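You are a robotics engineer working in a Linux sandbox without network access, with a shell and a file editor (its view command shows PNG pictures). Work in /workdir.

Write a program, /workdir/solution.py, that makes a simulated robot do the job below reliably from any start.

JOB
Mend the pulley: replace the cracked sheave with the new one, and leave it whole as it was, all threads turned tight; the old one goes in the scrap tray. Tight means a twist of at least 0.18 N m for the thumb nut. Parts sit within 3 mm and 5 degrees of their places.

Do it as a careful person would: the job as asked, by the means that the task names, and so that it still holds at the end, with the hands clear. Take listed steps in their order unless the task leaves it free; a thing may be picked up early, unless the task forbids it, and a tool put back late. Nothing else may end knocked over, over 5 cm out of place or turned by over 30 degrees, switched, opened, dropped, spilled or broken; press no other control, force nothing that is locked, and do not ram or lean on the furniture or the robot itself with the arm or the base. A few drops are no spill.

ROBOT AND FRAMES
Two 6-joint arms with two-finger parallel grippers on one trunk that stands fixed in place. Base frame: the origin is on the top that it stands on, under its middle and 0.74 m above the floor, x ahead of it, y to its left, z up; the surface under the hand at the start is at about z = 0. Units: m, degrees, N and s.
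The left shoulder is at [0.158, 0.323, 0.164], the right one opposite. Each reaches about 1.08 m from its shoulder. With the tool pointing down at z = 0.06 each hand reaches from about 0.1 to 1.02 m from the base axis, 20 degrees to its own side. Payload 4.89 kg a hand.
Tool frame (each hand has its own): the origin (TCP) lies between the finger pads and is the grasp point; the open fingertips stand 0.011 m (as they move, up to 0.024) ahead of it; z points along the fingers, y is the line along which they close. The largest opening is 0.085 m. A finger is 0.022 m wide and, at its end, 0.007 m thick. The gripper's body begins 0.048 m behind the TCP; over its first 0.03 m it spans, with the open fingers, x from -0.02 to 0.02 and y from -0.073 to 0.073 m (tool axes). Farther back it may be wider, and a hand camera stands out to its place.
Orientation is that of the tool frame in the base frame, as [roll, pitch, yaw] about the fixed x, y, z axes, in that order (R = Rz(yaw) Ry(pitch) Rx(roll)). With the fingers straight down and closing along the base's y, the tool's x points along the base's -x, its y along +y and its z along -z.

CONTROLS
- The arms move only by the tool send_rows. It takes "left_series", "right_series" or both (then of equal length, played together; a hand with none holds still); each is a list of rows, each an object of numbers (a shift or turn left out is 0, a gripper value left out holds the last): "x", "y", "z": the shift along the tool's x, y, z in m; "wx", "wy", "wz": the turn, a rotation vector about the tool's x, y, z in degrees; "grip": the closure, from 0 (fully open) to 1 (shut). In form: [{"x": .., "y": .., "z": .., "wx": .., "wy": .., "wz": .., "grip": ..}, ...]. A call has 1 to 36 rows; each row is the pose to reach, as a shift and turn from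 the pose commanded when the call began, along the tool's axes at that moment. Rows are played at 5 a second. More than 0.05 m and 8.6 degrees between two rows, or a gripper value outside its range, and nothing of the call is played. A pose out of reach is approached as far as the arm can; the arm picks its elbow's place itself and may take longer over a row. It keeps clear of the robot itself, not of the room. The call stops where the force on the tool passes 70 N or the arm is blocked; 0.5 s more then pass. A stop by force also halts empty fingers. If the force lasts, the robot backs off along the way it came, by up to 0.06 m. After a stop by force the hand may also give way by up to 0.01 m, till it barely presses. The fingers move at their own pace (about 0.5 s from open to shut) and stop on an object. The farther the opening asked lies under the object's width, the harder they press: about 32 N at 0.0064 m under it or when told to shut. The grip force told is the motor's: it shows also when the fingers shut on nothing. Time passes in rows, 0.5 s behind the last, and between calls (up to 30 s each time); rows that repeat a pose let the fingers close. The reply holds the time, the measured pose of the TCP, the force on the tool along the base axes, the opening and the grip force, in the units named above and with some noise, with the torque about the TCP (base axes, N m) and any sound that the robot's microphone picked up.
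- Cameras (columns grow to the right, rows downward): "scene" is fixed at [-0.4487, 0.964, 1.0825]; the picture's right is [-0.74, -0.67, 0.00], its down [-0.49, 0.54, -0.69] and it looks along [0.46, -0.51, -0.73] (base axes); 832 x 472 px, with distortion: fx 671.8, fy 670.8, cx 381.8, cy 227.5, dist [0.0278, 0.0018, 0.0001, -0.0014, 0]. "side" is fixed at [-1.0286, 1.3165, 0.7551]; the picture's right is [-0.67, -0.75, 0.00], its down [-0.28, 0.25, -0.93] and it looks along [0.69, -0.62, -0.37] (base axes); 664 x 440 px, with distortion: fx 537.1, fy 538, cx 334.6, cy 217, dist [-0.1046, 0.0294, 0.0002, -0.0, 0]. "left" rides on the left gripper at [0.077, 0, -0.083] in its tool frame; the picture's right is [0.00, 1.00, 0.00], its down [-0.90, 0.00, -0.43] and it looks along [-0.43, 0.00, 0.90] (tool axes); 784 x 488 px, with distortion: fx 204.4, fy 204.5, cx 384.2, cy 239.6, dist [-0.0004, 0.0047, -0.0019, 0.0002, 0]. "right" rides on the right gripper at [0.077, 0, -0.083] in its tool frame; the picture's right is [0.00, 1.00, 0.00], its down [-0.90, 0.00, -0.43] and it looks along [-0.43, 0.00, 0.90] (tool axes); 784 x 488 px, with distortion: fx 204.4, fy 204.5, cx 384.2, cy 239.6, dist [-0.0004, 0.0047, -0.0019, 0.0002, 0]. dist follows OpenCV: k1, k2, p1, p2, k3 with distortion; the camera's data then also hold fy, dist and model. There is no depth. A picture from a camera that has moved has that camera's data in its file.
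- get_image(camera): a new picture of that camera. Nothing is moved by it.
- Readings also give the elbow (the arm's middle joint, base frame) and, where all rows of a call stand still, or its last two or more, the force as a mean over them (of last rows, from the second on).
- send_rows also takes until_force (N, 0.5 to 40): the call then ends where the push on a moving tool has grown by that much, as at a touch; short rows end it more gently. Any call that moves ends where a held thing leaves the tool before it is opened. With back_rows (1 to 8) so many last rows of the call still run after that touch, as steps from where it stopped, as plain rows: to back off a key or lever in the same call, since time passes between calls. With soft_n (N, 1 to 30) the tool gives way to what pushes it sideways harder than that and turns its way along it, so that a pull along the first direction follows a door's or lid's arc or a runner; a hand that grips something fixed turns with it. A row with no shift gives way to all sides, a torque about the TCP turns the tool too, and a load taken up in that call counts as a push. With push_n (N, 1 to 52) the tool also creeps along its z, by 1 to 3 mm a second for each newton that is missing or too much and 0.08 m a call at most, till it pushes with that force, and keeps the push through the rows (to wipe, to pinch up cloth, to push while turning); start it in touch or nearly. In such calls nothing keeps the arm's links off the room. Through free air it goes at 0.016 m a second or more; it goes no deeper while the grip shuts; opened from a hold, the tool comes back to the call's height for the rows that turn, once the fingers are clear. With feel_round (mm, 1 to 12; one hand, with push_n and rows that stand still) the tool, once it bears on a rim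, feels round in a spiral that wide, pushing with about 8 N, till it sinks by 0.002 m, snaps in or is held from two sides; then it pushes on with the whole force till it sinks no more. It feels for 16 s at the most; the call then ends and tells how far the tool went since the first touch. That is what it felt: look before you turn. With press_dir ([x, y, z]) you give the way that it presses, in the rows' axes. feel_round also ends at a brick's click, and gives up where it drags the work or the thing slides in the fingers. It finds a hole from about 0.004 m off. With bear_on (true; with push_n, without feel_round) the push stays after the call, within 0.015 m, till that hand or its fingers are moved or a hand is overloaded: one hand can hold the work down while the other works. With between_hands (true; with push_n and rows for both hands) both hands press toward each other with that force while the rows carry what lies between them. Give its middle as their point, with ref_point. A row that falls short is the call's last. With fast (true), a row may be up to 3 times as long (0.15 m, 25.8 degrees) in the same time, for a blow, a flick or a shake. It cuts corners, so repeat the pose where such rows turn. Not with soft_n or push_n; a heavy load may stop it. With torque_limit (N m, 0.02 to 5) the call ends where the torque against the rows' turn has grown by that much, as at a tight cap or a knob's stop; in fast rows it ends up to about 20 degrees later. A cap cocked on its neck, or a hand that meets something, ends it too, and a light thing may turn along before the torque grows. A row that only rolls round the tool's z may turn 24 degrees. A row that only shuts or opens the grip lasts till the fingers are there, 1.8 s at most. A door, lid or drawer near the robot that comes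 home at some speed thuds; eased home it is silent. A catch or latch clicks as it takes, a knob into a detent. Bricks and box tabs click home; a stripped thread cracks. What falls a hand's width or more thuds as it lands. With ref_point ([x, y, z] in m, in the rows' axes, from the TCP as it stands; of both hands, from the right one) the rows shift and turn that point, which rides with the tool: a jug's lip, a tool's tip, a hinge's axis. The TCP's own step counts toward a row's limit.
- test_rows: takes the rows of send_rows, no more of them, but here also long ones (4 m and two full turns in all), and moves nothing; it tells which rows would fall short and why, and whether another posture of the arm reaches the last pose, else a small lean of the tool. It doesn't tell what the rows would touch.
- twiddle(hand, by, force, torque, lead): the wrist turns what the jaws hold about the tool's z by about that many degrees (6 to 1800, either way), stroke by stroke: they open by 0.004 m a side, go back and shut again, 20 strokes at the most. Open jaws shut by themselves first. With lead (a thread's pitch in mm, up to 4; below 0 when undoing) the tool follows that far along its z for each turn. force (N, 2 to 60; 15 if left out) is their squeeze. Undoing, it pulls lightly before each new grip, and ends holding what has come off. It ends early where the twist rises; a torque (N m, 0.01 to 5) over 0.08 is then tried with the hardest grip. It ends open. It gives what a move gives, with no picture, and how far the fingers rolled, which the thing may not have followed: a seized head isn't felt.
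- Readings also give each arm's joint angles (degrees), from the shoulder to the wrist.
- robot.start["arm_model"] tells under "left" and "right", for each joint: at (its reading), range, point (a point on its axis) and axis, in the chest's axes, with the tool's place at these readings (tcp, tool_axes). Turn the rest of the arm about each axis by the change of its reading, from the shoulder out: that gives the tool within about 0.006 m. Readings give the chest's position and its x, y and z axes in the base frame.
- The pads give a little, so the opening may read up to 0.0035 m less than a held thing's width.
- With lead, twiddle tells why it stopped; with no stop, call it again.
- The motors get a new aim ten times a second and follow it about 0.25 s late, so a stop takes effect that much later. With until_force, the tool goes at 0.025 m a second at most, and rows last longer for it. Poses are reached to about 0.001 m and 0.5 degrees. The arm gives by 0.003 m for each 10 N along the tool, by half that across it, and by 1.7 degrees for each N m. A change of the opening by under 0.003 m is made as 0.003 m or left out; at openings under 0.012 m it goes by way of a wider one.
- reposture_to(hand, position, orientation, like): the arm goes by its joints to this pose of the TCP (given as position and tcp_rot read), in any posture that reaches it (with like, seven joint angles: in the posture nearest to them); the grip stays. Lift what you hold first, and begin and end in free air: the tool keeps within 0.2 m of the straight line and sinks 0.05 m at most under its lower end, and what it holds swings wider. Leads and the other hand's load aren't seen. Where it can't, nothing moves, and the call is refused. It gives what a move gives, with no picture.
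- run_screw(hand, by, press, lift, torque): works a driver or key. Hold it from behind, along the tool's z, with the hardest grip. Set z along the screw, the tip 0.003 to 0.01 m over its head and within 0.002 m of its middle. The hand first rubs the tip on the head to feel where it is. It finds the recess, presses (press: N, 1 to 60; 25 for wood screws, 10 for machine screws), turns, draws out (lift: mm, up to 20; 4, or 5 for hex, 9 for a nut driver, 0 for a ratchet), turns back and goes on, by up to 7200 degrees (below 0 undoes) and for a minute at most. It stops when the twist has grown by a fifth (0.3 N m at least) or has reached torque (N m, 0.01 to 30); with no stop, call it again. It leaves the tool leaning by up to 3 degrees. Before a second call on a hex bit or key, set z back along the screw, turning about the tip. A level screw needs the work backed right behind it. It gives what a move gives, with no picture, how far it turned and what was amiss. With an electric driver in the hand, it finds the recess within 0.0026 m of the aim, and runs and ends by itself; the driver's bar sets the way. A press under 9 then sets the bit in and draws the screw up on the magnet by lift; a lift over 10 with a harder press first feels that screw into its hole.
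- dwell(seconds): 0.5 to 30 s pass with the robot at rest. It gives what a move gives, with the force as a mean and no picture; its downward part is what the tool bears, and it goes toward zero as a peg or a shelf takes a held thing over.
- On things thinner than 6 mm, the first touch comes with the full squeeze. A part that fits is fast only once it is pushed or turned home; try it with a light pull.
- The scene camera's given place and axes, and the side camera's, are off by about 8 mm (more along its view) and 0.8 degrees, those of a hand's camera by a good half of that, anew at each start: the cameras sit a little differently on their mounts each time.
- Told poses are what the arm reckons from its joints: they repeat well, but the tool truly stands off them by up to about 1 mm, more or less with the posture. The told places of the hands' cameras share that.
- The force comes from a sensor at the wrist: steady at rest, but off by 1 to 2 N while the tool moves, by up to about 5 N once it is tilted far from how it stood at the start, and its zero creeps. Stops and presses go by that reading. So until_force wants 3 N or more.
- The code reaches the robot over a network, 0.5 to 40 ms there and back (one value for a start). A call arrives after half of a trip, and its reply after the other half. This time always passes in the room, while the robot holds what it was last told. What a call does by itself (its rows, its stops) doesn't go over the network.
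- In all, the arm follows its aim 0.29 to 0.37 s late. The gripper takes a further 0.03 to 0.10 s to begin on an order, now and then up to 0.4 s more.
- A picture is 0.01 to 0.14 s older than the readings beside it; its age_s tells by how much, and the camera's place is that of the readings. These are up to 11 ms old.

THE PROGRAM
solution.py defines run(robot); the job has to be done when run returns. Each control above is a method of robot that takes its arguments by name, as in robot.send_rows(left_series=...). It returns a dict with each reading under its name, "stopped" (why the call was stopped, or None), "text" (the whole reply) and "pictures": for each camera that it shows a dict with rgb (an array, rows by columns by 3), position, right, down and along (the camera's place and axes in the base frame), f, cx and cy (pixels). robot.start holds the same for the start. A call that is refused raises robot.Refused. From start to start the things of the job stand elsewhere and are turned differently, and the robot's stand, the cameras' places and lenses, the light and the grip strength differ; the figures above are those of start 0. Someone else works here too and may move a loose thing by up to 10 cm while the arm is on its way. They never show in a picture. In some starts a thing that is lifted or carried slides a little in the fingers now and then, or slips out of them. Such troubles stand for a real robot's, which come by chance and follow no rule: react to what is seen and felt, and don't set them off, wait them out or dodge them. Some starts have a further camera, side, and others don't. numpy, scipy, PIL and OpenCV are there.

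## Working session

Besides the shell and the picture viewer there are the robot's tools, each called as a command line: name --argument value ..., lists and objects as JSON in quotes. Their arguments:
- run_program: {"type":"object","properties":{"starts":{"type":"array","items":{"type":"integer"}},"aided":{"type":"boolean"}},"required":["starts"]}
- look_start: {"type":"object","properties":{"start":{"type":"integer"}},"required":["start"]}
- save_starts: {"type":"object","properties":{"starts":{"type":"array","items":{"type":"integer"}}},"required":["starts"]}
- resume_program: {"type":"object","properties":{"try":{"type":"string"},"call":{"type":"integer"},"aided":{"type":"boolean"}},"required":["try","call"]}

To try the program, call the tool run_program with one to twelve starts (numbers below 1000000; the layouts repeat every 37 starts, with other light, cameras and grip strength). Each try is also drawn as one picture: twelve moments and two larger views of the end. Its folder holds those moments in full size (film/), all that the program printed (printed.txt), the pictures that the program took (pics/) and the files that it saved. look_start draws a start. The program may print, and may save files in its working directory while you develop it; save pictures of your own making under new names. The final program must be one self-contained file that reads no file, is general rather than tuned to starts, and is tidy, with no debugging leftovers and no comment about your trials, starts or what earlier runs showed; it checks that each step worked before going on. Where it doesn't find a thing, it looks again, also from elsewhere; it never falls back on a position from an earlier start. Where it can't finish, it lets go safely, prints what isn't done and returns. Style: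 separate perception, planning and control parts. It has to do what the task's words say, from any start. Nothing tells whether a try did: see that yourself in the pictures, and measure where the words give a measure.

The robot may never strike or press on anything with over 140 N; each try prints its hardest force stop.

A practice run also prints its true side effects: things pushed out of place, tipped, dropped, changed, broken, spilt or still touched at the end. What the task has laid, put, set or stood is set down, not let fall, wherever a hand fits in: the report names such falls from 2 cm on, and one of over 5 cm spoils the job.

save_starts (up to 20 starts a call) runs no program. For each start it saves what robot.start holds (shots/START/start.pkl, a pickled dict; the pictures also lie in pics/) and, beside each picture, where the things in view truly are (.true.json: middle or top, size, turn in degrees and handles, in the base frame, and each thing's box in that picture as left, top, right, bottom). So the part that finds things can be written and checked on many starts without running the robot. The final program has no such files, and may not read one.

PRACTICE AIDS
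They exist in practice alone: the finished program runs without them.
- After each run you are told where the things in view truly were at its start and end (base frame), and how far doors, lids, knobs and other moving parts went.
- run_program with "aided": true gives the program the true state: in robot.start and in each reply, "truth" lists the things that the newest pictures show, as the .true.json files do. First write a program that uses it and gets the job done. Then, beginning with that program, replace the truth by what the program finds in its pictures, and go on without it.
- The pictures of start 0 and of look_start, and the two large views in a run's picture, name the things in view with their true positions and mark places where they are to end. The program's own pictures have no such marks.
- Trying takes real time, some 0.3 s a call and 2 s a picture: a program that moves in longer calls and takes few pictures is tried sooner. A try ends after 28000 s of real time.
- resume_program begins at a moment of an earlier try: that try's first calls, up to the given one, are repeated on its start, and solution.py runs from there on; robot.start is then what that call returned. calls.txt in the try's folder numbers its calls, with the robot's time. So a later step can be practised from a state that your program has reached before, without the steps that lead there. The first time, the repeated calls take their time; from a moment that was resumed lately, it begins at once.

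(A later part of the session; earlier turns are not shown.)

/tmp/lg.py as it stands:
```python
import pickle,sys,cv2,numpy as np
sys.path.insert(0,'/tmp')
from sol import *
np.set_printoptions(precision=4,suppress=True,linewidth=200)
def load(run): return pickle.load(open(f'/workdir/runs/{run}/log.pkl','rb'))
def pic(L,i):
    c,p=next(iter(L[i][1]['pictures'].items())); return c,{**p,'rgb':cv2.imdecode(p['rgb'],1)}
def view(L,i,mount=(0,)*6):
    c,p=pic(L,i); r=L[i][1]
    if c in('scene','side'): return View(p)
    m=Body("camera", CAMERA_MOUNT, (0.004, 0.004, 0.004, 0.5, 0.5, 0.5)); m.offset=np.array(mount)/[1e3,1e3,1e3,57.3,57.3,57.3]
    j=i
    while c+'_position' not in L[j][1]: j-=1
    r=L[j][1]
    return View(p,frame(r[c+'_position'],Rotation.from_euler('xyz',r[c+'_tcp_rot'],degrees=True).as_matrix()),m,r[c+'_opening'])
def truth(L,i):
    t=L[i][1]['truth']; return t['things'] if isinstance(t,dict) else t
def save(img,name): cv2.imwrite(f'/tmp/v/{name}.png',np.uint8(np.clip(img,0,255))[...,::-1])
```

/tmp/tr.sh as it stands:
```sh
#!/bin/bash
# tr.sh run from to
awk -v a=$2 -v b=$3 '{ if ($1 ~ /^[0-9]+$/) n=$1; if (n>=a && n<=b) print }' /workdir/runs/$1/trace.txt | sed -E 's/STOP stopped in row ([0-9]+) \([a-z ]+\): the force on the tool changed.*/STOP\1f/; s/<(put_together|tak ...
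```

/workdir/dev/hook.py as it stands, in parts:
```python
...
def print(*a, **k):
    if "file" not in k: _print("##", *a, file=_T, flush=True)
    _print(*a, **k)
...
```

run_program --starts '[51,46,19,20,23,24,26,29,31,33,34,35]' --aided true

```text
start 51: the program ran to its end; ended at 936 s after 532 calls; force stops 0; side effects: none; picture: runs/021_start51/film.png
truly, at the start (base frame, m): pulley shell middle [0.262, 0.035, 0.037], turned -106.0 degrees; sheave middle [0.252, 0.344, 0.007], turned 164.0 degrees; middle plate middle [0.256, 0.015, 0.039], turned -106.0 degrees; sheave middle [0.256, 0.015, 0.043], turned -106.0 degrees; outer cheek middle [0.256, 0.015, 0.055], turned -106.0 degrees; thumb nut middle [0.269, 0.059, 0.066], turned -106.0 degrees; thumb nut middle [0.243, -0.029, 0.066], turned -106.0 degrees; cracked sheave middle [0.256, 0.015, 0.019], turned -106.0 degrees; scrap top [0.267, -0.19, 0.004], turned -90.0 degrees; leaflet middle [0.501, 0.111, 0.133], turned -84.0 degrees; scrap tray middle [0.267, -0.19, 0.015], turned -90.0 degrees
truly, at the end (base frame, m): pulley shell middle [0.263, 0.034, 0.037], turned -107.0 degrees; sheave middle [0.257, 0.014, 0.019], turned 121.0 degrees; middle plate middle [0.257, 0.014, 0.039], turned -106.0 degrees; outer cheek middle [0.257, 0.014, 0.055], turned -107.0 degrees; thumb nut middle [0.27, 0.059, 0.066], turned 5.0 degrees; thumb nut middle [0.244, -0.03, 0.066], turned 167.0 degrees; cracked sheave middle [0.267, -0.189, 0.011], turned -114.0 degrees; scrap top [0.267, -0.19, 0.004], turned -90.0 degrees; scrap tray middle [0.267, -0.19, 0.015], turned -90.0 degrees; leaflet middle [0.501, 0.111, 0.133], turned -84.0 degrees
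Mishap: the new sheave slipped from the fingers.
Mishap: the upper sheave slipped from the fingers.
Mishap: the lower sheave slipped from the fingers.
Mishap: the middle plate slipped from the fingers.
Mishap: the middle plate slipped from the fingers.
Mishap: the upper sheave slipped from the fingers.
Mishap: the upper sheave slipped from the fingers.
Mishap: the outer cheek slipped from the fingers.
Mishap: the outer cheek slipped from the fingers.
Mishap: the first thumb nut slipped from the fingers.
The first thumb nut is tight: 0.34 N m.
The second thumb nut is tight: 0.27 N m.
The pulley is mended.

start 46: the program ran to its end; ended at 159 s after 88 calls; force stops 1, the hardest at 70 N; side effects: ab cheek is still touched; ab nut1 is still touched; picture: runs/021_start46/film.png
truly, at the start (base frame, m): pulley shell middle [0.292, 0.18, 0.037], turned -79.0 degrees; sheave middle [0.384, 0.408, 0.007], turned 136.0 degrees; middle plate middle [0.296, 0.159, 0.039], turned -79.0 degrees; sheave middle [0.296, 0.159, 0.043], turned -79.0 degrees; outer cheek middle [0.296, 0.159, 0.055], turned -79.0 degrees; thumb nut middle [0.287, 0.205, 0.066], turned -79.0 degrees; thumb nut middle [0.305, 0.114, 0.066], turned -79.0 degrees; scrap top [0.317, -0.14, 0.004], turned -90.0 degrees; leaflet middle [0.573, 0.238, 0.133], turned -99.0 degrees; scrap tray middle [0.317, -0.14, 0.015], turned -90.0 degrees
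truly, at the end (base frame, m): pulley shell middle [0.372, 0.17, 0.037], turned -139.0 degrees; sheave middle [0.384, 0.408, 0.007], turned 136.0 degrees; middle plate middle [0.356, 0.156, 0.039], turned -139.0 degrees; outer cheek middle [0.356, 0.156, 0.055], turned -139.0 degrees; thumb nut middle [0.391, 0.186, 0.066], turned -138.0 degrees; thumb nut middle [0.357, 0.147, 0.067], turned -123.0 degrees; scrap top [0.317, -0.14, 0.004], turned -90.0 degrees; leaflet middle [0.573, 0.238, 0.133], turned -99.0 degrees; scrap tray middle [0.317, -0.14, 0.015], turned -90.0 degrees
Mishap: the first thumb nut slipped from the fingers.
Mishap: the right hand was stopped on its way.
Mishap: the right hand was stopped on its way.
Mishap: the right hand was stopped on its way.
Mishap: the right hand was stopped on its way.
Mishap: the right hand was stopped on its way.
Stopped: the right hand was stopped on its way. Not done: take the pulley apart; put the cracked sheave in the scrap tray; put the pulley together with the new sheave; turn the thumb nuts tight; leave the pulley in its place and check it.
Mishap: the right hand was stopped on its way.
Mishap: the right hand was stopped on its way.
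Mishap: the right hand was stopped on its way.
Mishap: the right hand was stopped on its way.
The hands couldn't be taken clear: the right hand was stopped on its way.

start 19: the program ran to its end; ended at 278 s after 143 calls; force stops 0; side effects: none; picture: runs/021_start19/film.png
truly, at the start (base frame, m): pulley shell middle [0.269, 0.157, 0.037], turned -41.0 degrees; sheave middle [0.258, 0.352, 0.007], turned 118.0 degrees; middle plate middle [0.285, 0.144, 0.039], turned -41.0 degrees; sheave middle [0.285, 0.144, 0.043], turned -41.0 degrees; outer cheek middle [0.285, 0.144, 0.055], turned -41.0 degrees; thumb nut middle [0.25, 0.174, 0.066], turned -41.0 degrees; thumb nut middle [0.32, 0.114, 0.066], turned -41.0 degrees; cracked sheave middle [0.285, 0.144, 0.019], turned -41.0 degrees; scrap top [0.267, -0.19, 0.004], turned -90.0 degrees; leaflet middle [0.561, 0.032, 0.133], turned -90.0 degrees; scrap tray middle [0.267, -0.19, 0.015], turned -90.0 degrees
truly, at the end (base frame, m): pulley shell middle [0.349, 0.172, 0.037], turned -109.0 degrees; sheave middle [0.32, 0.231, 0.01], turned 109.0 degrees; middle plate middle [0.342, 0.152, 0.039], turned -109.0 degrees; sheave middle [0.342, 0.152, 0.043], turned -110.0 degrees; outer cheek middle [0.342, 0.152, 0.056], turned -109.0 degrees; thumb nut middle [0.299, 0.171, 0.01], turned -98.0 degrees; thumb nut middle [0.253, 0.073, 0.01], turned -65.0 degrees; cracked sheave middle [0.342, 0.153, 0.019], turned -110.0 degrees; scrap top [0.267, -0.19, 0.004], turned -90.0 degrees; scrap tray middle [0.267, -0.19, 0.015], turned -90.0 degrees; leaflet middle [0.564, 0.033, 0.133], turned -91.0 degrees
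Mishap: the new sheave slipped from the fingers.
Mishap: the first thumb nut slipped from the fingers.
Mishap: the second thumb nut slipped from the fingers.
Stopped: the second thumb nut is out of reach. Not done: take the pulley apart; put the cracked sheave in the scrap tray; put the pulley together with the new sheave; turn the thumb nuts tight; leave the pulley in its place and check it.

start 20: the program ran to its end; ended at 272 s after 135 calls; force stops 0; side effects: none; picture: runs/021_start20/film.png
truly, at the start (base frame, m): pulley shell middle [0.314, 0.094, 0.037], turned -132.0 degrees; sheave middle [0.376, 0.48, 0.007], turned 66.0 degrees; middle plate middle [0.3, 0.079, 0.039], turned -132.0 degrees; sheave middle [0.3, 0.079, 0.043], turned -132.0 degrees; outer cheek middle [0.3, 0.079, 0.055], turned -132.0 degrees; thumb nut middle [0.331, 0.113, 0.066], turned -132.0 degrees; thumb nut middle [0.269, 0.045, 0.066], turned -132.0 degrees; cracked sheave middle [0.3, 0.079, 0.019], turned -132.0 degrees; scrap top [0.317, -0.14, 0.004], turned -90.0 degrees; leaflet middle [0.609, 0.274, 0.133], turned -91.0 degrees; scrap tray middle [0.317, -0.14, 0.015], turned -90.0 degrees
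truly, at the end (base frame, m): pulley shell middle [0.314, 0.094, 0.037], turned -132.0 degrees; sheave middle [0.361, 0.011, 0.01], turned 66.0 degrees; middle plate middle [0.3, 0.079, 0.039], turned -132.0 degrees; sheave middle [0.299, 0.079, 0.043], turned -132.0 degrees; outer cheek middle [0.298, 0.135, 0.031], turned -132.0 degrees; thumb nut middle [0.397, 0.084, 0.01], turned -113.0 degrees; thumb nut middle [0.24, 0.132, 0.01], turned -143.0 degrees; scrap top [0.317, -0.14, 0.004], turned -90.0 degrees; scrap tray middle [0.317, -0.14, 0.015], turned -90.0 degrees
Mishap: the outer cheek slipped from the fingers.
Stopped: the outer cheek is out of reach. Not done: take the pulley apart; put the cracked sheave in the scrap tray; put the pulley together with the new sheave; turn the thumb nuts tight; leave the pulley in its place and check it.

start 23: the program ran to its end; ended at 951 s after 532 calls; force stops 0; side effects: none; picture: runs/021_start23/film.png
truly, at the start (base frame, m): pulley shell middle [0.27, 0.185, 0.037], turned -54.0 degrees; sheave middle [0.314, 0.408, 0.007], turned -138.0 degrees; middle plate middle [0.282, 0.168, 0.039], turned -54.0 degrees; sheave middle [0.282, 0.168, 0.043], turned -54.0 degrees; outer cheek middle [0.282, 0.168, 0.055], turned -54.0 degrees; thumb nut middle [0.255, 0.205, 0.066], turned -54.0 degrees; thumb nut middle [0.309, 0.131, 0.066], turned -54.0 degrees; cracked sheave middle [0.282, 0.168, 0.019], turned -54.0 degrees; scrap top [0.267, -0.14, 0.004], turned -90.0 degrees; leaflet middle [0.542, 0.157, 0.133], turned -93.0 degrees; scrap tray middle [0.267, -0.14, 0.015], turned -90.0 degrees
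truly, at the end (base frame, m): pulley shell middle [0.272, 0.187, 0.037], turned -55.0 degrees; sheave middle [0.284, 0.17, 0.019], turned -180.0 degrees; middle plate middle [0.284, 0.17, 0.039], turned -54.0 degrees; sheave middle [0.284, 0.17, 0.043], turned -65.0 degrees; outer cheek middle [0.284, 0.17, 0.055], turned -54.0 degrees; thumb nut middle [0.257, 0.207, 0.066], turned -30.0 degrees; thumb nut middle [0.31, 0.132, 0.066], turned -150.0 degrees; cracked sheave middle [0.266, -0.14, 0.011], turned -90.0 degrees; scrap top [0.267, -0.14, 0.004], turned -90.0 degrees; scrap tray middle [0.267, -0.14, 0.015], turned -90.0 degrees
Mishap: the outer cheek slipped from the fingers.
Mishap: the outer cheek slipped from the fingers.
Mishap: the outer cheek slipped from the fingers.
Mishap: the upper sheave slipped from the fingers.
Mishap: the middle plate slipped from the fingers.
Mishap: the middle plate slipped from the fingers.
Mishap: the middle plate slipped from the fingers.
Mishap: the lower sheave slipped from the fingers.
Mishap: the new sheave slipped from the fingers.
Mishap: the middle plate slipped from the fingers.
Mishap: the outer cheek slipped from the fingers.
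Mishap: the first thumb nut slipped from the fingers.
Mishap: the first thumb nut slipped from the fingers.
The first thumb nut is tight: 0.30 N m.
The second thumb nut is tight: 0.28 N m.
The pulley is mended.

start 24: the program ran to its end; ended at 441 s after 237 calls; force stops 0; side effects: none; picture: runs/021_start24/film.png
truly, at the start (base frame, m): pulley shell middle [0.294, 0.077, 0.037], turned -106.0 degrees; sheave middle [0.265, 0.406, 0.007], turned 104.0 degrees; middle plate middle [0.288, 0.057, 0.039], turned -106.0 degrees; sheave middle [0.288, 0.057, 0.043], turned -106.0 degrees; outer cheek middle [0.288, 0.057, 0.055], turned -106.0 degrees; thumb nut middle [0.301, 0.101, 0.066], turned -106.0 degrees; thumb nut middle [0.275, 0.013, 0.066], turned -106.0 degrees; cracked sheave middle [0.288, 0.057, 0.019], turned -106.0 degrees; scrap top [0.267, -0.14, 0.004], turned -90.0 degrees; leaflet middle [0.51, 0.227, 0.133], turned -95.0 degrees; scrap tray middle [0.267, -0.14, 0.015], turned -90.0 degrees
truly, at the end (base frame, m): pulley shell middle [0.294, 0.076, 0.037], turned -106.0 degrees; sheave middle [0.289, 0.056, 0.019], turned -61.0 degrees; middle plate middle [0.258, 0.095, 0.028], turned -122.0 degrees; sheave middle [0.421, -0.06, 0.007], turned -136.0 degrees; outer cheek middle [0.289, 0.241, 0.008], turned 180.0 degrees; thumb nut middle [0.241, 0.157, 0.01], turned -86.0 degrees; thumb nut middle [0.193, 0.012, 0.01], turned -88.0 degrees; cracked sheave middle [0.266, -0.14, 0.011], turned -120.0 degrees; scrap top [0.267, -0.14, 0.004], turned -90.0 degrees; scrap tray middle [0.267, -0.14, 0.015], turned -90.0 degrees
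Mishap: the middle plate slipped from the fingers.
Mishap: the middle plate slipped from the fingers.
Mishap: the middle plate slipped from the fingers.
Mishap: the middle plate slipped from the fingers.
Mishap: the middle plate slipped from the fingers.
Stopped: the middle plate is out of reach. Not done: put the pulley together with the new sheave; turn the thumb nuts tight; leave the pulley in its place and check it.

start 26: the program ran to its end; ended at 762 s after 433 calls; force stops 0; side effects: none; picture: runs/021_start26/film.png
truly, at the start (base frame, m): pulley shell middle [0.285, 0.187, 0.037], turned -128.0 degrees; sheave middle [0.307, 0.365, 0.007], turned -159.0 degrees; middle plate middle [0.272, 0.17, 0.039], turned -128.0 degrees; sheave middle [0.272, 0.17, 0.043], turned -128.0 degrees; outer cheek middle [0.272, 0.17, 0.055], turned -128.0 degrees; thumb nut middle [0.3, 0.207, 0.066], turned -128.0 degrees; thumb nut middle [0.243, 0.134, 0.066], turned -128.0 degrees; cracked sheave middle [0.272, 0.17, 0.019], turned -128.0 degrees; scrap top [0.267, -0.19, 0.004], turned -90.0 degrees; leaflet middle [0.525, 0.008, 0.133], turned -95.0 degrees; scrap tray middle [0.267, -0.19, 0.015], turned -90.0 degrees
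truly, at the end (base frame, m): pulley shell middle [0.284, 0.19, 0.037], turned -125.0 degrees; sheave middle [0.272, 0.174, 0.019], turned -166.0 degrees; middle plate middle [0.273, 0.174, 0.039], turned -125.0 degrees; sheave middle [0.273, 0.173, 0.043], turned -125.0 degrees; outer cheek middle [0.273, 0.173, 0.056], turned -125.0 degrees; thumb nut middle [0.203, 0.216, 0.016], turned -94.0 degrees; thumb nut middle [0.307, 0.141, 0.016], turned -171.0 degrees; cracked sheave middle [0.266, -0.189, 0.011], turned -108.0 degrees; scrap top [0.267, -0.19, 0.004], turned -90.0 degrees; scrap tray middle [0.267, -0.19, 0.015], turned -90.0 degrees; leaflet middle [0.525, 0.008, 0.133], turned -95.0 degrees
Mishap: the new sheave slipped from the fingers.
Mishap: the lower sheave slipped from the fingers.
Mishap: the lower sheave slipped from the fingers.
Mishap: the lower sheave slipped from the fingers.
Mishap: the new sheave slipped from the fingers.
Mishap: the new sheave slipped from the fingers.
Mishap: the new sheave slipped from the fingers.
Mishap: the middle plate slipped from the fingers.
Mishap: the outer cheek slipped from the fingers.
Mishap: the outer cheek slipped from the fingers.
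Mishap: the outer cheek slipped from the fingers.
Mishap: the first thumb nut slipped from the fingers.
Mishap: the first thumb nut didn't come to stand where it should.
Mishap: the first thumb nut slipped from the fingers.
Mishap: the first thumb nut slipped from the fingers.
Stopped: the first thumb nut can't be found. Not done: put the pulley together with the new sheave; turn the thumb nuts tight; leave the pulley in its place and check it.

start 29: the program ran to its end; ended at 180 s after 101 calls; force stops 3, the hardest at 70 N; side effects: ab nut1 is still touched; picture: runs/021_start29/film.png
truly, at the start (base frame, m): pulley shell middle [0.238, 0.118, 0.037], turned -105.0 degrees; sheave middle [0.251, 0.437, 0.007], turned 105.0 degrees; middle plate middle [0.233, 0.098, 0.039], turned -105.0 degrees; outer cheek middle [0.233, 0.098, 0.055], turned -105.0 degrees; thumb nut middle [0.245, 0.143, 0.066], turned -105.0 degrees; thumb nut middle [0.221, 0.054, 0.066], turned -105.0 degrees; scrap top [0.217, -0.14, 0.004], turned -90.0 degrees; leaflet middle [0.486, 0.17, 0.133], turned -93.0 degrees
truly, at the end (base frame, m): pulley shell middle [0.295, 0.062, 0.037], turned -175.0 degrees; sheave middle [0.066, -0.026, 0.007], turned -157.0 degrees; middle plate middle [0.275, 0.06, 0.039], turned -175.0 degrees; outer cheek middle [0.275, 0.06, 0.055], turned -175.0 degrees; thumb nut middle [0.32, 0.064, 0.066], turned -175.0 degrees; thumb nut middle [0.277, 0.056, 0.087], turned -150.0 degrees; scrap top [0.237, -0.162, 0.004], turned -94.0 degrees; leaflet middle [0.486, 0.17, 0.133], turned -93.0 degrees; scrap tray middle [0.237, -0.162, 0.015], turned -94.0 degrees
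Mishap: the first thumb nut slipped from the fingers.
Mishap: the right hand was stopped on its way.
Mishap: the right hand was stopped on its way.
Mishap: the right hand was stopped on its way.
Mishap: the right hand was stopped on its way.
Mishap: the right hand was stopped on its way.
Stopped: the right hand was stopped on its way. Not done: take the pulley apart; put the cracked sheave in the scrap tray; put the pulley together with the new sheave; turn the thumb nuts tight; leave the pulley in its place and check it.
Mishap: the right hand was stopped on its way.
Mishap: the right hand was stopped on its way.
Mishap: the right hand was stopped on its way.
Mishap: the right hand was stopped on its way.
The hands couldn't be taken clear: the right hand was stopped on its way.

start 31: the program ran to its end; ended at 761 s after 436 calls; force stops 0; side effects: none; picture: runs/021_start31/film.png
truly, at the start (base frame, m): pulley shell middle [0.311, 0.087, 0.037], turned -82.0 degrees; sheave middle [0.288, 0.367, 0.007], turned -109.0 degrees; middle plate middle [0.314, 0.066, 0.039], turned -82.0 degrees; sheave middle [0.314, 0.066, 0.043], turned -82.0 degrees; outer cheek middle [0.314, 0.066, 0.055], turned -82.0 degrees; thumb nut middle [0.308, 0.112, 0.066], turned -82.0 degrees; thumb nut middle [0.32, 0.021, 0.066], turned -82.0 degrees; cracked sheave middle [0.314, 0.066, 0.019], turned -82.0 degrees; scrap top [0.317, -0.14, 0.004], turned -90.0 degrees; leaflet middle [0.586, 0.125, 0.133], turned -95.0 degrees; scrap tray middle [0.317, -0.14, 0.015], turned -90.0 degrees
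truly, at the end (base frame, m): pulley shell middle [0.308, 0.094, 0.037], turned -74.0 degrees; sheave middle [0.314, 0.074, 0.019], turned -115.0 degrees; middle plate middle [0.313, 0.074, 0.039], turned -74.0 degrees; sheave middle [0.314, 0.074, 0.043], turned -85.0 degrees; outer cheek middle [0.313, 0.074, 0.056], turned -74.0 degrees; thumb nut middle [0.378, 0.175, 0.01], turned -163.0 degrees; thumb nut middle [0.326, 0.029, 0.067], turned -5.0 degrees; cracked sheave middle [0.316, -0.139, 0.011], turned -89.0 degrees; scrap top [0.317, -0.14, 0.004], turned -90.0 degrees; scrap tray middle [0.317, -0.14, 0.015], turned -90.0 degrees
Mishap: the new sheave slipped from the fingers.
Mishap: the outer cheek slipped from the fingers.
Mishap: the upper sheave slipped from the fingers.
Mishap: the upper sheave slipped from the fingers.
Mishap: the middle plate slipped from the fingers.
Mishap: the lower sheave slipped from the fingers.
Mishap: the new sheave slipped from the fingers.
Mishap: the upper sheave slipped from the fingers.
Mishap: the second thumb nut slipped from the fingers.
Mishap: the second thumb nut slipped from the fingers.
Mishap: the second thumb nut slipped from the fingers.
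Mishap: the fingers didn't shut on the second thumb nut.
Mishap: the fingers didn't shut on the second thumb nut.
Mishap: the fingers didn't shut on the second thumb nut.
Mishap: the fingers didn't shut on the second thumb nut.
Stopped: the fingers didn't shut on the second thumb nut. Not done: put the pulley together with the new sheave; turn the thumb nuts tight; leave the pulley in its place and check it.

start 33: the program ran to its end; ended at 422 s after 221 calls; force stops 0; side effects: none; picture: runs/021_start33/film.png
truly, at the start (base frame, m): pulley shell middle [0.324, 0.184, 0.037], turned -86.0 degrees; sheave middle [0.306, 0.429, 0.007], turned -17.0 degrees; middle plate middle [0.326, 0.163, 0.039], turned -86.0 degrees; sheave middle [0.326, 0.163, 0.043], turned -86.0 degrees; outer cheek middle [0.326, 0.163, 0.055], turned -86.0 degrees; thumb nut middle [0.323, 0.209, 0.066], turned -86.0 degrees; thumb nut middle [0.329, 0.117, 0.066], turned -86.0 degrees; cracked sheave middle [0.326, 0.163, 0.019], turned -86.0 degrees; scrap top [0.317, -0.14, 0.004], turned -90.0 degrees; leaflet middle [0.56, 0.155, 0.133], turned -96.0 degrees; scrap tray middle [0.317, -0.14, 0.015], turned -90.0 degrees
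truly, at the end (base frame, m): pulley shell middle [0.323, 0.183, 0.037], turned -84.0 degrees; sheave middle [0.251, 0.084, 0.01], turned -24.0 degrees; middle plate middle [0.156, -0.001, 0.012], turned -84.0 degrees; sheave middle [0.39, 0.248, 0.01], turned -37.0 degrees; outer cheek middle [0.156, 0.167, 0.005], turned -84.0 degrees; thumb nut middle [0.407, 0.168, 0.01], turned -66.0 degrees; thumb nut middle [0.252, 0.167, 0.01], turned -66.0 degrees; cracked sheave middle [0.325, 0.162, 0.019], turned -84.0 degrees; scrap top [0.317, -0.14, 0.004], turned -90.0 degrees; scrap tray middle [0.317, -0.14, 0.015], turned -90.0 degrees
Mishap: the new sheave slipped from the fingers.
Mishap: the upper sheave slipped from the fingers.
Mishap: the middle plate slipped from the fingers.
Mishap: the middle plate slipped from the fingers.
Mishap: the lower sheave slipped from the fingers.
Stopped: the lower sheave can't be found. Not done: put the cracked sheave in the scrap tray; put the pulley together with the new sheave; turn the thumb nuts tight; leave the pulley in its place and check it.

start 34: the program ran to its end; ended at 408 s after 210 calls; force stops 0; side effects: none; picture: runs/021_start34/film.png
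truly, at the start (base frame, m): pulley shell middle [0.351, 0.126, 0.037], turned -108.0 degrees; sheave middle [0.322, 0.392, 0.007], turned 175.0 degrees; middle plate middle [0.345, 0.106, 0.039], turned -108.0 degrees; sheave middle [0.345, 0.106, 0.043], turned -108.0 degrees; outer cheek middle [0.345, 0.106, 0.055], turned -108.0 degrees; thumb nut middle [0.359, 0.15, 0.066], turned -108.0 degrees; thumb nut middle [0.331, 0.063, 0.066], turned -108.0 degrees; cracked sheave middle [0.345, 0.106, 0.019], turned -108.0 degrees; scrap top [0.317, -0.24, 0.004], turned -90.0 degrees; leaflet middle [0.566, -0.002, 0.133], turned -84.0 degrees; scrap tray middle [0.317, -0.24, 0.015], turned -90.0 degrees
truly, at the end (base frame, m): pulley shell middle [0.351, 0.126, 0.037], turned -107.0 degrees; sheave middle [0.265, 0.143, 0.01], turned -155.0 degrees; middle plate middle [0.301, 0.265, 0.014], turned 180.0 degrees; sheave middle [0.36, -0.048, 0.01], turned -107.0 degrees; outer cheek middle [0.24, -0.036, 0.008], turned -90.0 degrees; thumb nut middle [0.244, 0.083, 0.01], turned -75.0 degrees; thumb nut middle [0.396, 0.024, 0.01], turned -88.0 degrees; cracked sheave middle [0.345, 0.106, 0.019], turned -107.0 degrees; scrap top [0.317, -0.24, 0.004], turned -90.0 degrees; scrap tray middle [0.317, -0.24, 0.015], turned -90.0 degrees; leaflet middle [0.566, -0.002, 0.133], turned -84.0 degrees
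Mishap: the second thumb nut slipped from the fingers.
Mishap: the outer cheek slipped from the fingers.
Mishap: the outer cheek slipped from the fingers.
Mishap: the lower sheave slipped from the fingers.
Stopped: the lower sheave can't be found. Not done: put the cracked sheave in the scrap tray; put the pulley together with the new sheave; turn the thumb nuts tight; leave the pulley in its place and check it.

start 35: the program ran to its end; ended at 254 s after 127 calls; force stops 0; side effects: none; picture: runs/021_start35/film.png
truly, at the start (base frame, m): pulley shell middle [0.307, 0.133, 0.037], turned -112.0 degrees; sheave middle [0.156, 0.302, 0.007], turned 71.0 degrees; middle plate middle [0.299, 0.114, 0.039], turned -112.0 degrees; sheave middle [0.299, 0.114, 0.043], turned -112.0 degrees; outer cheek middle [0.299, 0.114, 0.055], turned -112.0 degrees; thumb nut middle [0.316, 0.156, 0.066], turned -112.0 degrees; thumb nut middle [0.282, 0.071, 0.066], turned -112.0 degrees; cracked sheave middle [0.299, 0.114, 0.019], turned -112.0 degrees; scrap top [0.317, -0.14, 0.004], turned -90.0 degrees; leaflet middle [0.578, 0.043, 0.133], turned -88.0 degrees; scrap tray middle [0.317, -0.14, 0.015], turned -90.0 degrees
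truly, at the end (base frame, m): pulley shell middle [0.307, 0.133, 0.037], turned -111.0 degrees; sheave middle [0.156, 0.302, 0.007], turned 71.0 degrees; middle plate middle [0.299, 0.114, 0.039], turned -112.0 degrees; sheave middle [0.3, 0.114, 0.043], turned -111.0 degrees; outer cheek middle [0.267, 0.143, 0.029], turned -120.0 degrees; thumb nut middle [0.227, 0.145, 0.01], turned -93.0 degrees; thumb nut middle [0.372, 0.096, 0.01], turned -93.0 degrees; scrap top [0.317, -0.14, 0.004], turned -90.0 degrees; scrap tray middle [0.317, -0.14, 0.015], turned -90.0 degrees; leaflet middle [0.578, 0.043, 0.133], turned -88.0 degrees
Mishap: the outer cheek slipped from the fingers.
Stopped: the outer cheek is out of reach. Not done: take the pulley apart; put the cracked sheave in the scrap tray; put the pulley together with the new sheave; turn the thumb nuts tight; leave the pulley in its place and check it.
```

```bash
cd /workdir && cat > /tmp/tail.sh <<'E'
#!/bin/bash
# tail.sh run n : lines from the last slip on
f=/workdir/runs/$1/trace.txt
n=$(grep -n "slipped" $f | tail -${3:-1} | head -1 | cut -d: -f1)
tail -n +$((n-1)) $f | head -${2:-14} | sed -E 's/ q7 [-0-9.]+//; s/ Tz [-0-9.]+//; s/STOP stopped in row ([0-9]+) \([a-z ]+\): the force on the tool changed.*/STOP\1f/; s/<(put_together|take_apart|_run_code|_run_module_as_main|_take2)//g; s/, /,/g; s/  +/ /g' | cut -c1-${4:-190}
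E
for s in 46 29 19; do echo == $s; bash /tmp/tail.sh 021_start$s 15; done
```

```text
== 46
57 r go<slide<rise<take 4 t116 [0.3048,0.1138,0.1197] F [0.7,-0.1,-0.1] op 0.0384 
## Mishap: the first thumb nut slipped from the fingers.
58 r go<travel<view_of<fell_home 2 t118 [0.278,0.1059,0.1522] F [1.1,-0.2,0.2] op 0.0853 
59 PIC right look<view_of<fell_home<find_part
 pulley [ 0.2959 0.1585 0.0029 101.4917] shell 1.00/44 e(-0.1 -1.4 0.4 -0.5); crack 0.00/0; middl 1.00/6 e(-0.1 -0.8 -0.1 -0.3); sheav 0.00/0 e(-88.1 -249.4 35.9); cheek 1.00/113 e(-0.0 -0.3
60 r go<travel<hover<reach_for 13 t121 [0.3045,0.1134,0.1188] F [0.6,-0.1,-0.5] op 0.0443 
61 PIC right look<reach_for<take
 pulley [ 0.2958 0.1587 0.0027 101.3267] shell 1.00/32 e(-0.2 -1.2 0.2 -0.7); crack 0.00/0; middl 1.00/6 e(-0.2 -0.3 -0.3 -0.7); sheav 0.00/0 e(-88.2 -249.3 35.7); cheek 1.00/59 e(0.0 -0.4 -
62 r go<slide<come_down<take 1 t123 [0.3046,0.1135,0.1192] F [0.2,-0.4,0.5] op 0.0443 
63 r lower<come_down<take 7 t125 [0.3052,0.114,0.092] F [0.4,0.0,0.8] op 0.0443 
64 r roll_to<unscrew<take 9 t127 [0.3053,0.1141,0.0915] F [0.3,-0.3,0.3] op 0.0443 
65 r shut_on<grasp<unscrew<take 1 t129 [0.3052,0.1138,0.0916] F [-0.27,-0.83,0.08] op 0.0252 
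66 r roll_to<unscrew<take 15 t134 [0.3046,0.1144,0.0929] F [-1.0,-1.8,0.3] op 0.0252 
67 r wait<is_anchored<unscrew<take 3 t136 [0.3047,0.1141,0.0929] F [-0.57,-0.8,0.08] op 0.0252 
68 r is_anchored<unscrew<take 4 t137 [0.3049,0.1136,0.0945] F [0.11,-0.35,0.05] op 0.0252 
== 29
68 r go<slide<rise<take 4 t135 [0.2213,0.054,0.1195] F [0.4,-0.2,-0.1] op 0.0381 
## Mishap: the first thumb nut slipped from the fingers.
69 r go<travel<view_of<fell_home 2 t137 [0.1944,0.0464,0.1525] F [0.4,0.1,-0.2] op 0.0851 
70 PIC right look<view_of<fell_home<find_part
 pulley [ 0.2328 0.0979 0.0027 74.8627] shell 0.67/9 e(0.1 -0.3 0.2 -0.1); crack 0.00/0; middl 1.00/1 e(-0.3 -0.1 -0.3 -0.1); sheav 0.00/0 e(88.8 -10.1 32.7); cheek 0.91/127 e(-0.0 -0.1 -0.2
71 r go<travel<hover<reach_for 17 t142 [0.221,0.0538,0.1186] F [0.0,-0.5,1.2] op 0.0442 
72 PIC right look<reach_for<take
 pulley [ 0.2334 0.0981 0.003 74.8412] shell 0.84/32 e(0.8 -0.1 0.5 -0.2); crack 0.00/0; middl 1.00/6 e(0.4 0.1 -0.0 -0.2); sheav 0.00/0 e(89.4 -9.9 33.0); cheek 1.00/84 e(0.4 0.1 -0.0 -0.1)
73 r go<slide<come_down<take 1 t143 [0.2208,0.0538,0.1186] F [0.1,0.2,1.3] op 0.0442 
74 r lower<come_down<take 7 t145 [0.2218,0.0535,0.0913] F [0.0,-0.3,1.2] op 0.0442 
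75 r roll_to<unscrew<take 8 t147 [0.2218,0.0538,0.0922] F [0.1,0.1,0.7] op 0.0442 
76 r shut_on<grasp<unscrew<take 1 t149 [0.2217,0.0536,0.0924] F [-0.75,-0.87,1.1] op 0.0256 
77 r roll_to<unscrew<take 15 t153 [0.2211,0.054,0.0938] F [-0.8,0.0,0.1] op 0.0253 
78 r wait<is_anchored<unscrew<take 3 t155 [0.221,0.0538,0.0924] F [-0.92,0.16,0.25] op 0.0253 
79 r is_anchored<unscrew<take 4 t157 [0.221,0.0539,0.0948] F [0.14,-0.47,-0.09] op 0.0253 
== 19
138 r go<travel<hover<park 2 t268 [0.2845,0.1834,0.0943] F [0.4,0.2,0.0] op 0.0 STOP stopped in row 1 (right hand): the held thing left the tool; the commanded pose is now the 
## Mishap: the second thumb nut slipped from the fingers.
139 r open_to<back_off 1 t270 [0.2844,0.1834,0.0941] F [0.26,0.15,0.29] op 0.0119 
140 r go<travel<view_of<inspect 2 t271 [0.2581,0.176,0.1278] F [0.2,-0.4,0.0] op 0.0851 
141 PIC right look<view_of<inspect<find_part
 sightings second thumb nut [(0.87,0.318,0.229,-167.2),(0.756,0.298,0.171,-167.2),(0.375,0.382,0.195,-167.2)]
 part [ 0.2982 0.1704 0.0031 -167.2 ] nut 0.93/43 e(-0.8 -0.6 0.1)
## Stopped: the second thumb nut is out of reach. Not done: take the pulley apart; put the cracked sheave in the scrap tray; put the pulley together with the new sheave; turn the thumb nuts 
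142 r go<travel<rest<leave 13 t274 [0.3147,-0.0427,0.2453] F [0.2,0.0,0.0] op 0.0851 
143 r go<travel<rest<leave 12 t278 [0.3602,-0.2192,0.3406] F [-0.1,0.2,0.0] op 0.0851 
```

```bash
cd /workdir && F='s/ q7 [-0-9.]+//; s/ Tz [-0-9.]+//; s/  +/ /g'; bash /tmp/tr.sh 021_start46 66 74 330| sed -E "$F"; echo; bash /tmp/tr.sh 021_start29 79 85 200| sed -E "$F"; echo; bash /tmp/tr.sh 021_start19 86 138 200| grep -v "roll_to\|shut_on\|open_to" | sed -E "$F" | cut -c1-170
```

```text
66 r roll_to<unscrew<take<_take2 15 t134 [0.3046,0.1144,0.0929] F [-1.0,-1.8,0.3] op 0.0252 
67 r wait<is_anchored<unscrew<take 3 t136 [0.3047,0.1141,0.0929] F [-0.57,-0.8,0.08] op 0.0252 
68 r is_anchored<unscrew<take<_take2 4 t137 [0.3049,0.1136,0.0945] F [0.11,-0.35,0.05] op 0.0252 
69 r go<slide<rise<take 4 t139 [0.3049,0.1138,0.1189] F [1.1,-0.4,-0.2] op 0.0252 
70 r go<travel<hover<park 2 t140 [0.35,0.1415,0.1042] F [0.6,-0.4,-0.3] op 0.0252 
71 r go<travel<hover<park 2 t141 [0.3721,0.1547,0.0834] F [0.6,-1.6,4.4] op 0.0252 STOP stopped in row 2 (right hand): the force on the tool passed its limit at 70 N (the reading 
## Mishap: the right hand was stopped on its way.
72 r go<retreat<back_off 1 t142 [0.3494,0.1419,0.1032] F [0.1,0.3,-0.5] op 0.0252 
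73 r go<travel<hover<park 2 t144 [0.3701,0.155,0.0833] F [-7.9,-8.8,19.7] op 0.0252 
## Mishap: the right hand was stopped on its way.
74 r go<retreat<back_off 1 t144 [0.3497,0.1417,0.0995] F [0.9,-0.2,-0.2] op 0.0252 

79 r is_anchored<unscrew<take<_take2 4 t157 [0.221,0.0539,0.0948] F [0.14,-0.47,-0.09] op 0.0253 
80 r go<slide<rise<take 4 t158 [0.2213,0.054,0.1194] F [0.5,-0.3,-0.1] op 0.0253 
81 r go<travel<hover<park 2 t159 [0.2742,0.0577,0.1036] F [-0.5,0.0,0.1] op 0.0253 
82 r go<travel<hover<park 2 t160 [0.2964,0.0599,0.0841] F [-17.5,-5.4,29.5] op 0.0253 
## Mishap: the right hand was stopped on its way.
83 r go<retreat<back_off 1 t161 [0.2751,0.058,0.1001] F [0.2,-0.3,-0.1] op 0.0253 
84 r come_up<back_off 1 t162 [0.2753,0.0576,0.1102] F [0.1,-0.1,0.1] op 0.0253 
85 r go<travel<hover<park 2 t163 [0.2969,0.0598,0.0841] F [-17.8,-8.3,32.5] op 0.0253 
## Mishap: the right hand was stopped on its way.

88 r wait<is_anchored<unscrew<take 3 t162 [0.3193,0.1118,0.0922] F [-0.41,-1.42,-0.04] op 0.0251 
89 r is_anchored<unscrew<take<_take2 4 t164 [0.3192,0.1118,0.0942] F [0.24,-0.13,-0.35] op 0.0251 
90 r go<slide<rise<take 4 t165 [0.3191,0.1118,0.1186] F [0.1,-0.2,-0.4] op 0.0251 
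91 r go<travel<hover<park 3 t167 [0.2749,0.0859,0.1041] F [0.1,-0.2,0.1] op 0.0251 
92 r go<travel<hover<park 2 t168 [0.252,0.0722,0.0738] F [0.1,0.2,0.1] op 0.0251 
93 r lower<set_down<park 18 t172 [0.2518,0.0724,0.0275] F [0.1,0.0,0.8] op 0.0251 STOP18f
95 r go<slide<rise<set_down 4 t175 [0.2519,0.0722,0.0775] F [0.3,-0.4,-0.3] op 0.0439 
96 r go<travel<hover<reach_for 4 t176 [0.2514,0.1044,0.108] F [0.1,-0.1,0.1] op 0.0439 
97 r go<travel<hover<reach_for 8 t179 [0.2493,0.1706,0.1189] F [0.2,-0.5,0.3] op 0.0439 
98 PIC right look<reach_for<take<_take2
 pulley [ 0.337 0.1538 0.0026 66.3447] shell 1.00/5 e(-1.7 -0.4 0.1 0.3); crack 0.00/0 e(-2.0 -0.2 -0.4); middl 0.00/0 e(-1.0 -0.2 -0.4 0.3); sheav 0.00/0 e(-2.0 -0.2 -0.
99 r go<travel<hover<reach_for 10 t182 [0.356,0.1957,0.1188] F [-0.3,-0.3,0.3] op 0.0439 
100 PIC right look<reach_for<take<_take2
 pulley [ 0.3378 0.1535 0.0027 66.4343] shell 0.83/12 e(-1.0 -0.8 0.2 0.4); crack 0.00/0 e(-1.2 -0.5 -0.3); middl 0.00/0 e(-0.2 -0.5 -0.3 0.4); sheav 0.00/0 e(-1.2 -0.5 -
101 r go<slide<come_down<take 1 t183 [0.3567,0.1957,0.1192] F [-0.4,-0.2,0.3] op 0.0439 
102 r lower<come_down<take<_take2 9 t185 [0.3571,0.1961,0.0855] F [0.1,0.1,0.3] op 0.0439 
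134 r wait<is_anchored<unscrew<take 3 t263 [0.3562,0.196,0.092] F [-0.06,-0.15,0.33] op 0.0251 
135 r is_anchored<unscrew<take<_take2 4 t265 [0.3561,0.1962,0.0942] F [0.17,0.29,-0.54] op 0.0251 
136 r go<slide<rise<take 4 t266 [0.3563,0.196,0.1193] F [-0.1,0.0,-0.4] op 0.0251 
137 r go<travel<hover<park 3 t268 [0.2947,0.1847,0.104] F [0.1,0.2,-0.3] op 0.0251 
138 r go<travel<hover<park 2 t268 [0.2845,0.1834,0.0943] F [0.4,0.2,0.0] op 0.0 STOP stopped in row 1 (right hand): the held thing left the tool; the commanded pose is no
## Mishap: the second thumb nut slipped from the fingers.
```

```bash
cd /workdir && F='s/  +/ /g'; bash /tmp/tr.sh 021_start46 48 69 200| grep -v "^ *pulley"| sed -E "$F"; echo; bash /tmp/tr.sh 021_start19 72 90 200| grep -v "^ *pulley" | sed -E "$F" | cut -c1-170; cat > /tmp/a3.py <<'E'
from lg import *
for run,idx in (('021_start46',(59,61)),('021_start29',(70,72))):
  L=load(run)
  for i in idx:
    print(run,i,[(t['centre'],t['yaw'],t['tilt'],t['foot_top_z']) for t in truth(L,i) if t['name']=='thumb nut'])
E
cd /tmp; python3 a3.py
```

```text
48 r roll_to<unscrew<take<_take2 14 t97 [0.3048,0.114,0.091] q7 160.2 F [0.6,-0.1,0.5] Tz 0.01 op 0.0363 
49 r shut_on<grasp<unscrew<take 1 t98 [0.3047,0.1138,0.0911] q7 160.2 F [0.47,-0.47,1.16] Tz -0.02 op 0.026 
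50 r roll_to<unscrew<take<_take2 16 t102 [0.3051,0.1134,0.0916] q7 -160.4 F [0.3,0.9,0.7] Tz 0.01 op 0.026 
51 r open_to<unscrew<take<_take2 1 t103 [0.3051,0.1134,0.0916] q7 -160.4 F [0.79,0.38,0.46] Tz 0.0 op 0.0357 
52 r roll_to<unscrew<take<_take2 14 t106 [0.3052,0.1134,0.0913] q7 159.9 F [0.2,0.5,0.5] Tz 0.0 op 0.0357 
53 r shut_on<grasp<unscrew<take 1 t107 [0.3052,0.1134,0.0914] q7 159.9 F [0.17,0.19,0.86] Tz 0.01 op 0.0256 
54 r roll_to<unscrew<take<_take2 15 t111 [0.3052,0.1136,0.092] q7 -139.8 F [0.7,0.1,-0.2] Tz 0.01 op 0.0256 
55 r wait<is_anchored<unscrew<take 3 t112 [0.3051,0.1139,0.0922] q7 -139.7 F [0.49,0.16,-0.14] Tz 0.01 op 0.0256 
56 r is_anchored<unscrew<take<_take2 4 t114 [0.3051,0.1139,0.094] q7 -139.7 F [0.23,-0.55,-0.79] Tz 0.0 op 0.0256 
57 r go<slide<rise<take 4 t116 [0.3048,0.1138,0.1197] q7 -139.7 F [0.7,-0.1,-0.1] Tz -0.01 op 0.0384 
## Mishap: the first thumb nut slipped from the fingers.
58 r go<travel<view_of<fell_home 2 t118 [0.278,0.1059,0.1522] q7 -141.3 F [1.1,-0.2,0.2] Tz 0.0 op 0.0853 
59 PIC right look<view_of<fell_home<find_part
60 r go<travel<hover<reach_for 13 t121 [0.3045,0.1134,0.1188] q7 -49.2 F [0.6,-0.1,-0.5] Tz 0.02 op 0.0443 
61 PIC right look<reach_for<take<_take2
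62 r go<slide<come_down<take 1 t123 [0.3046,0.1135,0.1192] q7 -49.0 F [0.2,-0.4,0.5] Tz 0.02 op 0.0443 
63 r lower<come_down<take<_take2 7 t125 [0.3052,0.114,0.092] q7 -49.1 F [0.4,0.0,0.8] Tz 0.02 op 0.0443 
64 r roll_to<unscrew<take<_take2 9 t127 [0.3053,0.1141,0.0915] q7 159.9 F [0.3,-0.3,0.3] Tz 0.0 op 0.0443 
65 r shut_on<grasp<unscrew<take 1 t129 [0.3052,0.1138,0.0916] q7 159.9 F [-0.27,-0.83,0.08] Tz 0.02 op 0.0252 
66 r roll_to<unscrew<take<_take2 15 t134 [0.3046,0.1144,0.0929] q7 -139.8 F [-1.0,-1.8,0.3] Tz -0.01 op 0.0252 
67 r wait<is_anchored<unscrew<take 3 t136 [0.3047,0.1141,0.0929] q7 -139.9 F [-0.57,-0.8,0.08] Tz 0.0 op 0.0252 
68 r is_anchored<unscrew<take<_take2 4 t137 [0.3049,0.1136,0.0945] q7 -139.9 F [0.11,-0.35,0.05] Tz -0.01 op 0.0252 
69 r go<slide<rise<take 4 t139 [0.3049,0.1138,0.1189] q7 -139.9 F [1.1,-0.4,-0.2] Tz -0.01 op 0.0252 

72 r open_to<unscrew<take<_take2 1 t133 [0.3202,0.1131,0.0911] q7 -160.3 F [0.13,-0.05,0.35] Tz 0.0 op 0.0363 
73 r roll_to<unscrew<take<_take2 14 t136 [0.3203,0.113,0.0915] q7 160.2 F [0.1,0.0,0.5] Tz 0.0 op 0.0363 
74 r shut_on<grasp<unscrew<take 1 t137 [0.3203,0.113,0.0915] q7 160.3 F [0.21,-0.21,0.71] Tz 0.0 op 0.0261 
75 r roll_to<unscrew<take<_take2 15 t141 [0.3199,0.1129,0.0921] q7 -140.1 F [0.1,-0.1,0.3] Tz -0.02 op 0.0261 
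76 r wait<is_anchored<unscrew<take 3 t142 [0.32,0.1129,0.0922] q7 -140.1 F [0.06,-0.11,0.25] Tz -0.02 op 0.0261 
77 r is_anchored<unscrew<take<_take2 4 t144 [0.32,0.113,0.0942] q7 -140.1 F [0.06,-0.19,-0.22] Tz -0.02 op 0.0261 
78 r go<slide<rise<take 4 t146 [0.3199,0.1127,0.1191] q7 -139.9 F [0.0,0.0,0.0] Tz -0.02 op 0.0376 
## Mishap: the first thumb nut slipped from the fingers.
79 r go<travel<view_of<fell_home 2 t147 [0.2933,0.1056,0.1523] q7 -142.7 F [0.2,-0.3,0.0] Tz 0.0 op 0.0848 
80 PIC right look<view_of<fell_home<find_part
81 r go<travel<hover<reach_for 8 t150 [0.3202,0.1125,0.1193] q7 -89.5 F [0.0,0.1,0.2] Tz 0.01 op 0.0449 
82 PIC right look<reach_for<take<_take2
83 r go<slide<come_down<take 1 t151 [0.3202,0.1124,0.1193] q7 -89.6 F [0.0,0.1,0.2] Tz 0.01 op 0.0449 
84 r lower<come_down<take<_take2 7 t153 [0.3201,0.1116,0.091] q7 -89.6 F [0.3,0.0,0.5] Tz 0.02 op 0.0449 
85 r roll_to<unscrew<take<_take2 11 t156 [0.3202,0.112,0.0911] q7 160.0 F [0.2,-0.1,0.2] Tz -0.02 op 0.0449 
86 r shut_on<grasp<unscrew<take 1 t157 [0.3202,0.1119,0.0913] q7 160.1 F [-0.05,-0.57,0.75] Tz -0.03 op 0.0261 
87 r roll_to<unscrew<take<_take2 15 t161 [0.3192,0.1118,0.092] q7 -140.1 F [-0.1,-1.5,0.4] Tz -0.01 op 0.0251 
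88 r wait<is_anchored<unscrew<take 3 t162 [0.3193,0.1118,0.0922] q7 -140.1 F [-0.41,-1.42,-0.04] Tz -0.02 op 0.0251 
89 r is_anchored<unscrew<take<_take2 4 t164 [0.3192,0.1118,0.0942] q7 -140.1 F [0.24,-0.13,-0.35] Tz -0.02 op 0.0251 
90 r go<slide<rise<take 4 t165 [0.3191,0.1118,0.1186] q7 -140.1 F [0.1,-0.2,-0.4] Tz -0.01 op 0.0251 
021_start46 59 [([0.287, 0.204, 0.066], -78.0, 0, [0.06, 0.073]), ([0.305, 0.114, 0.072], -65.0, 0, [0.066, 0.079])]
021_start46 61 [([0.287, 0.204, 0.066], -78.0, 0, [0.06, 0.073]), ([0.305, 0.114, 0.072], -65.0, 0, [0.066, 0.079])]
021_start29 70 [([0.244, 0.143, 0.066], -105.0, 0, [0.06, 0.073]), ([0.221, 0.054, 0.072], -82.0, 0, [0.066, 0.079])]
021_start29 72 [([0.244, 0.143, 0.066], -105.0, 0, [0.06, 0.073]), ([0.221, 0.054, 0.072], -82.0, 0, [0.066, 0.079])]
```

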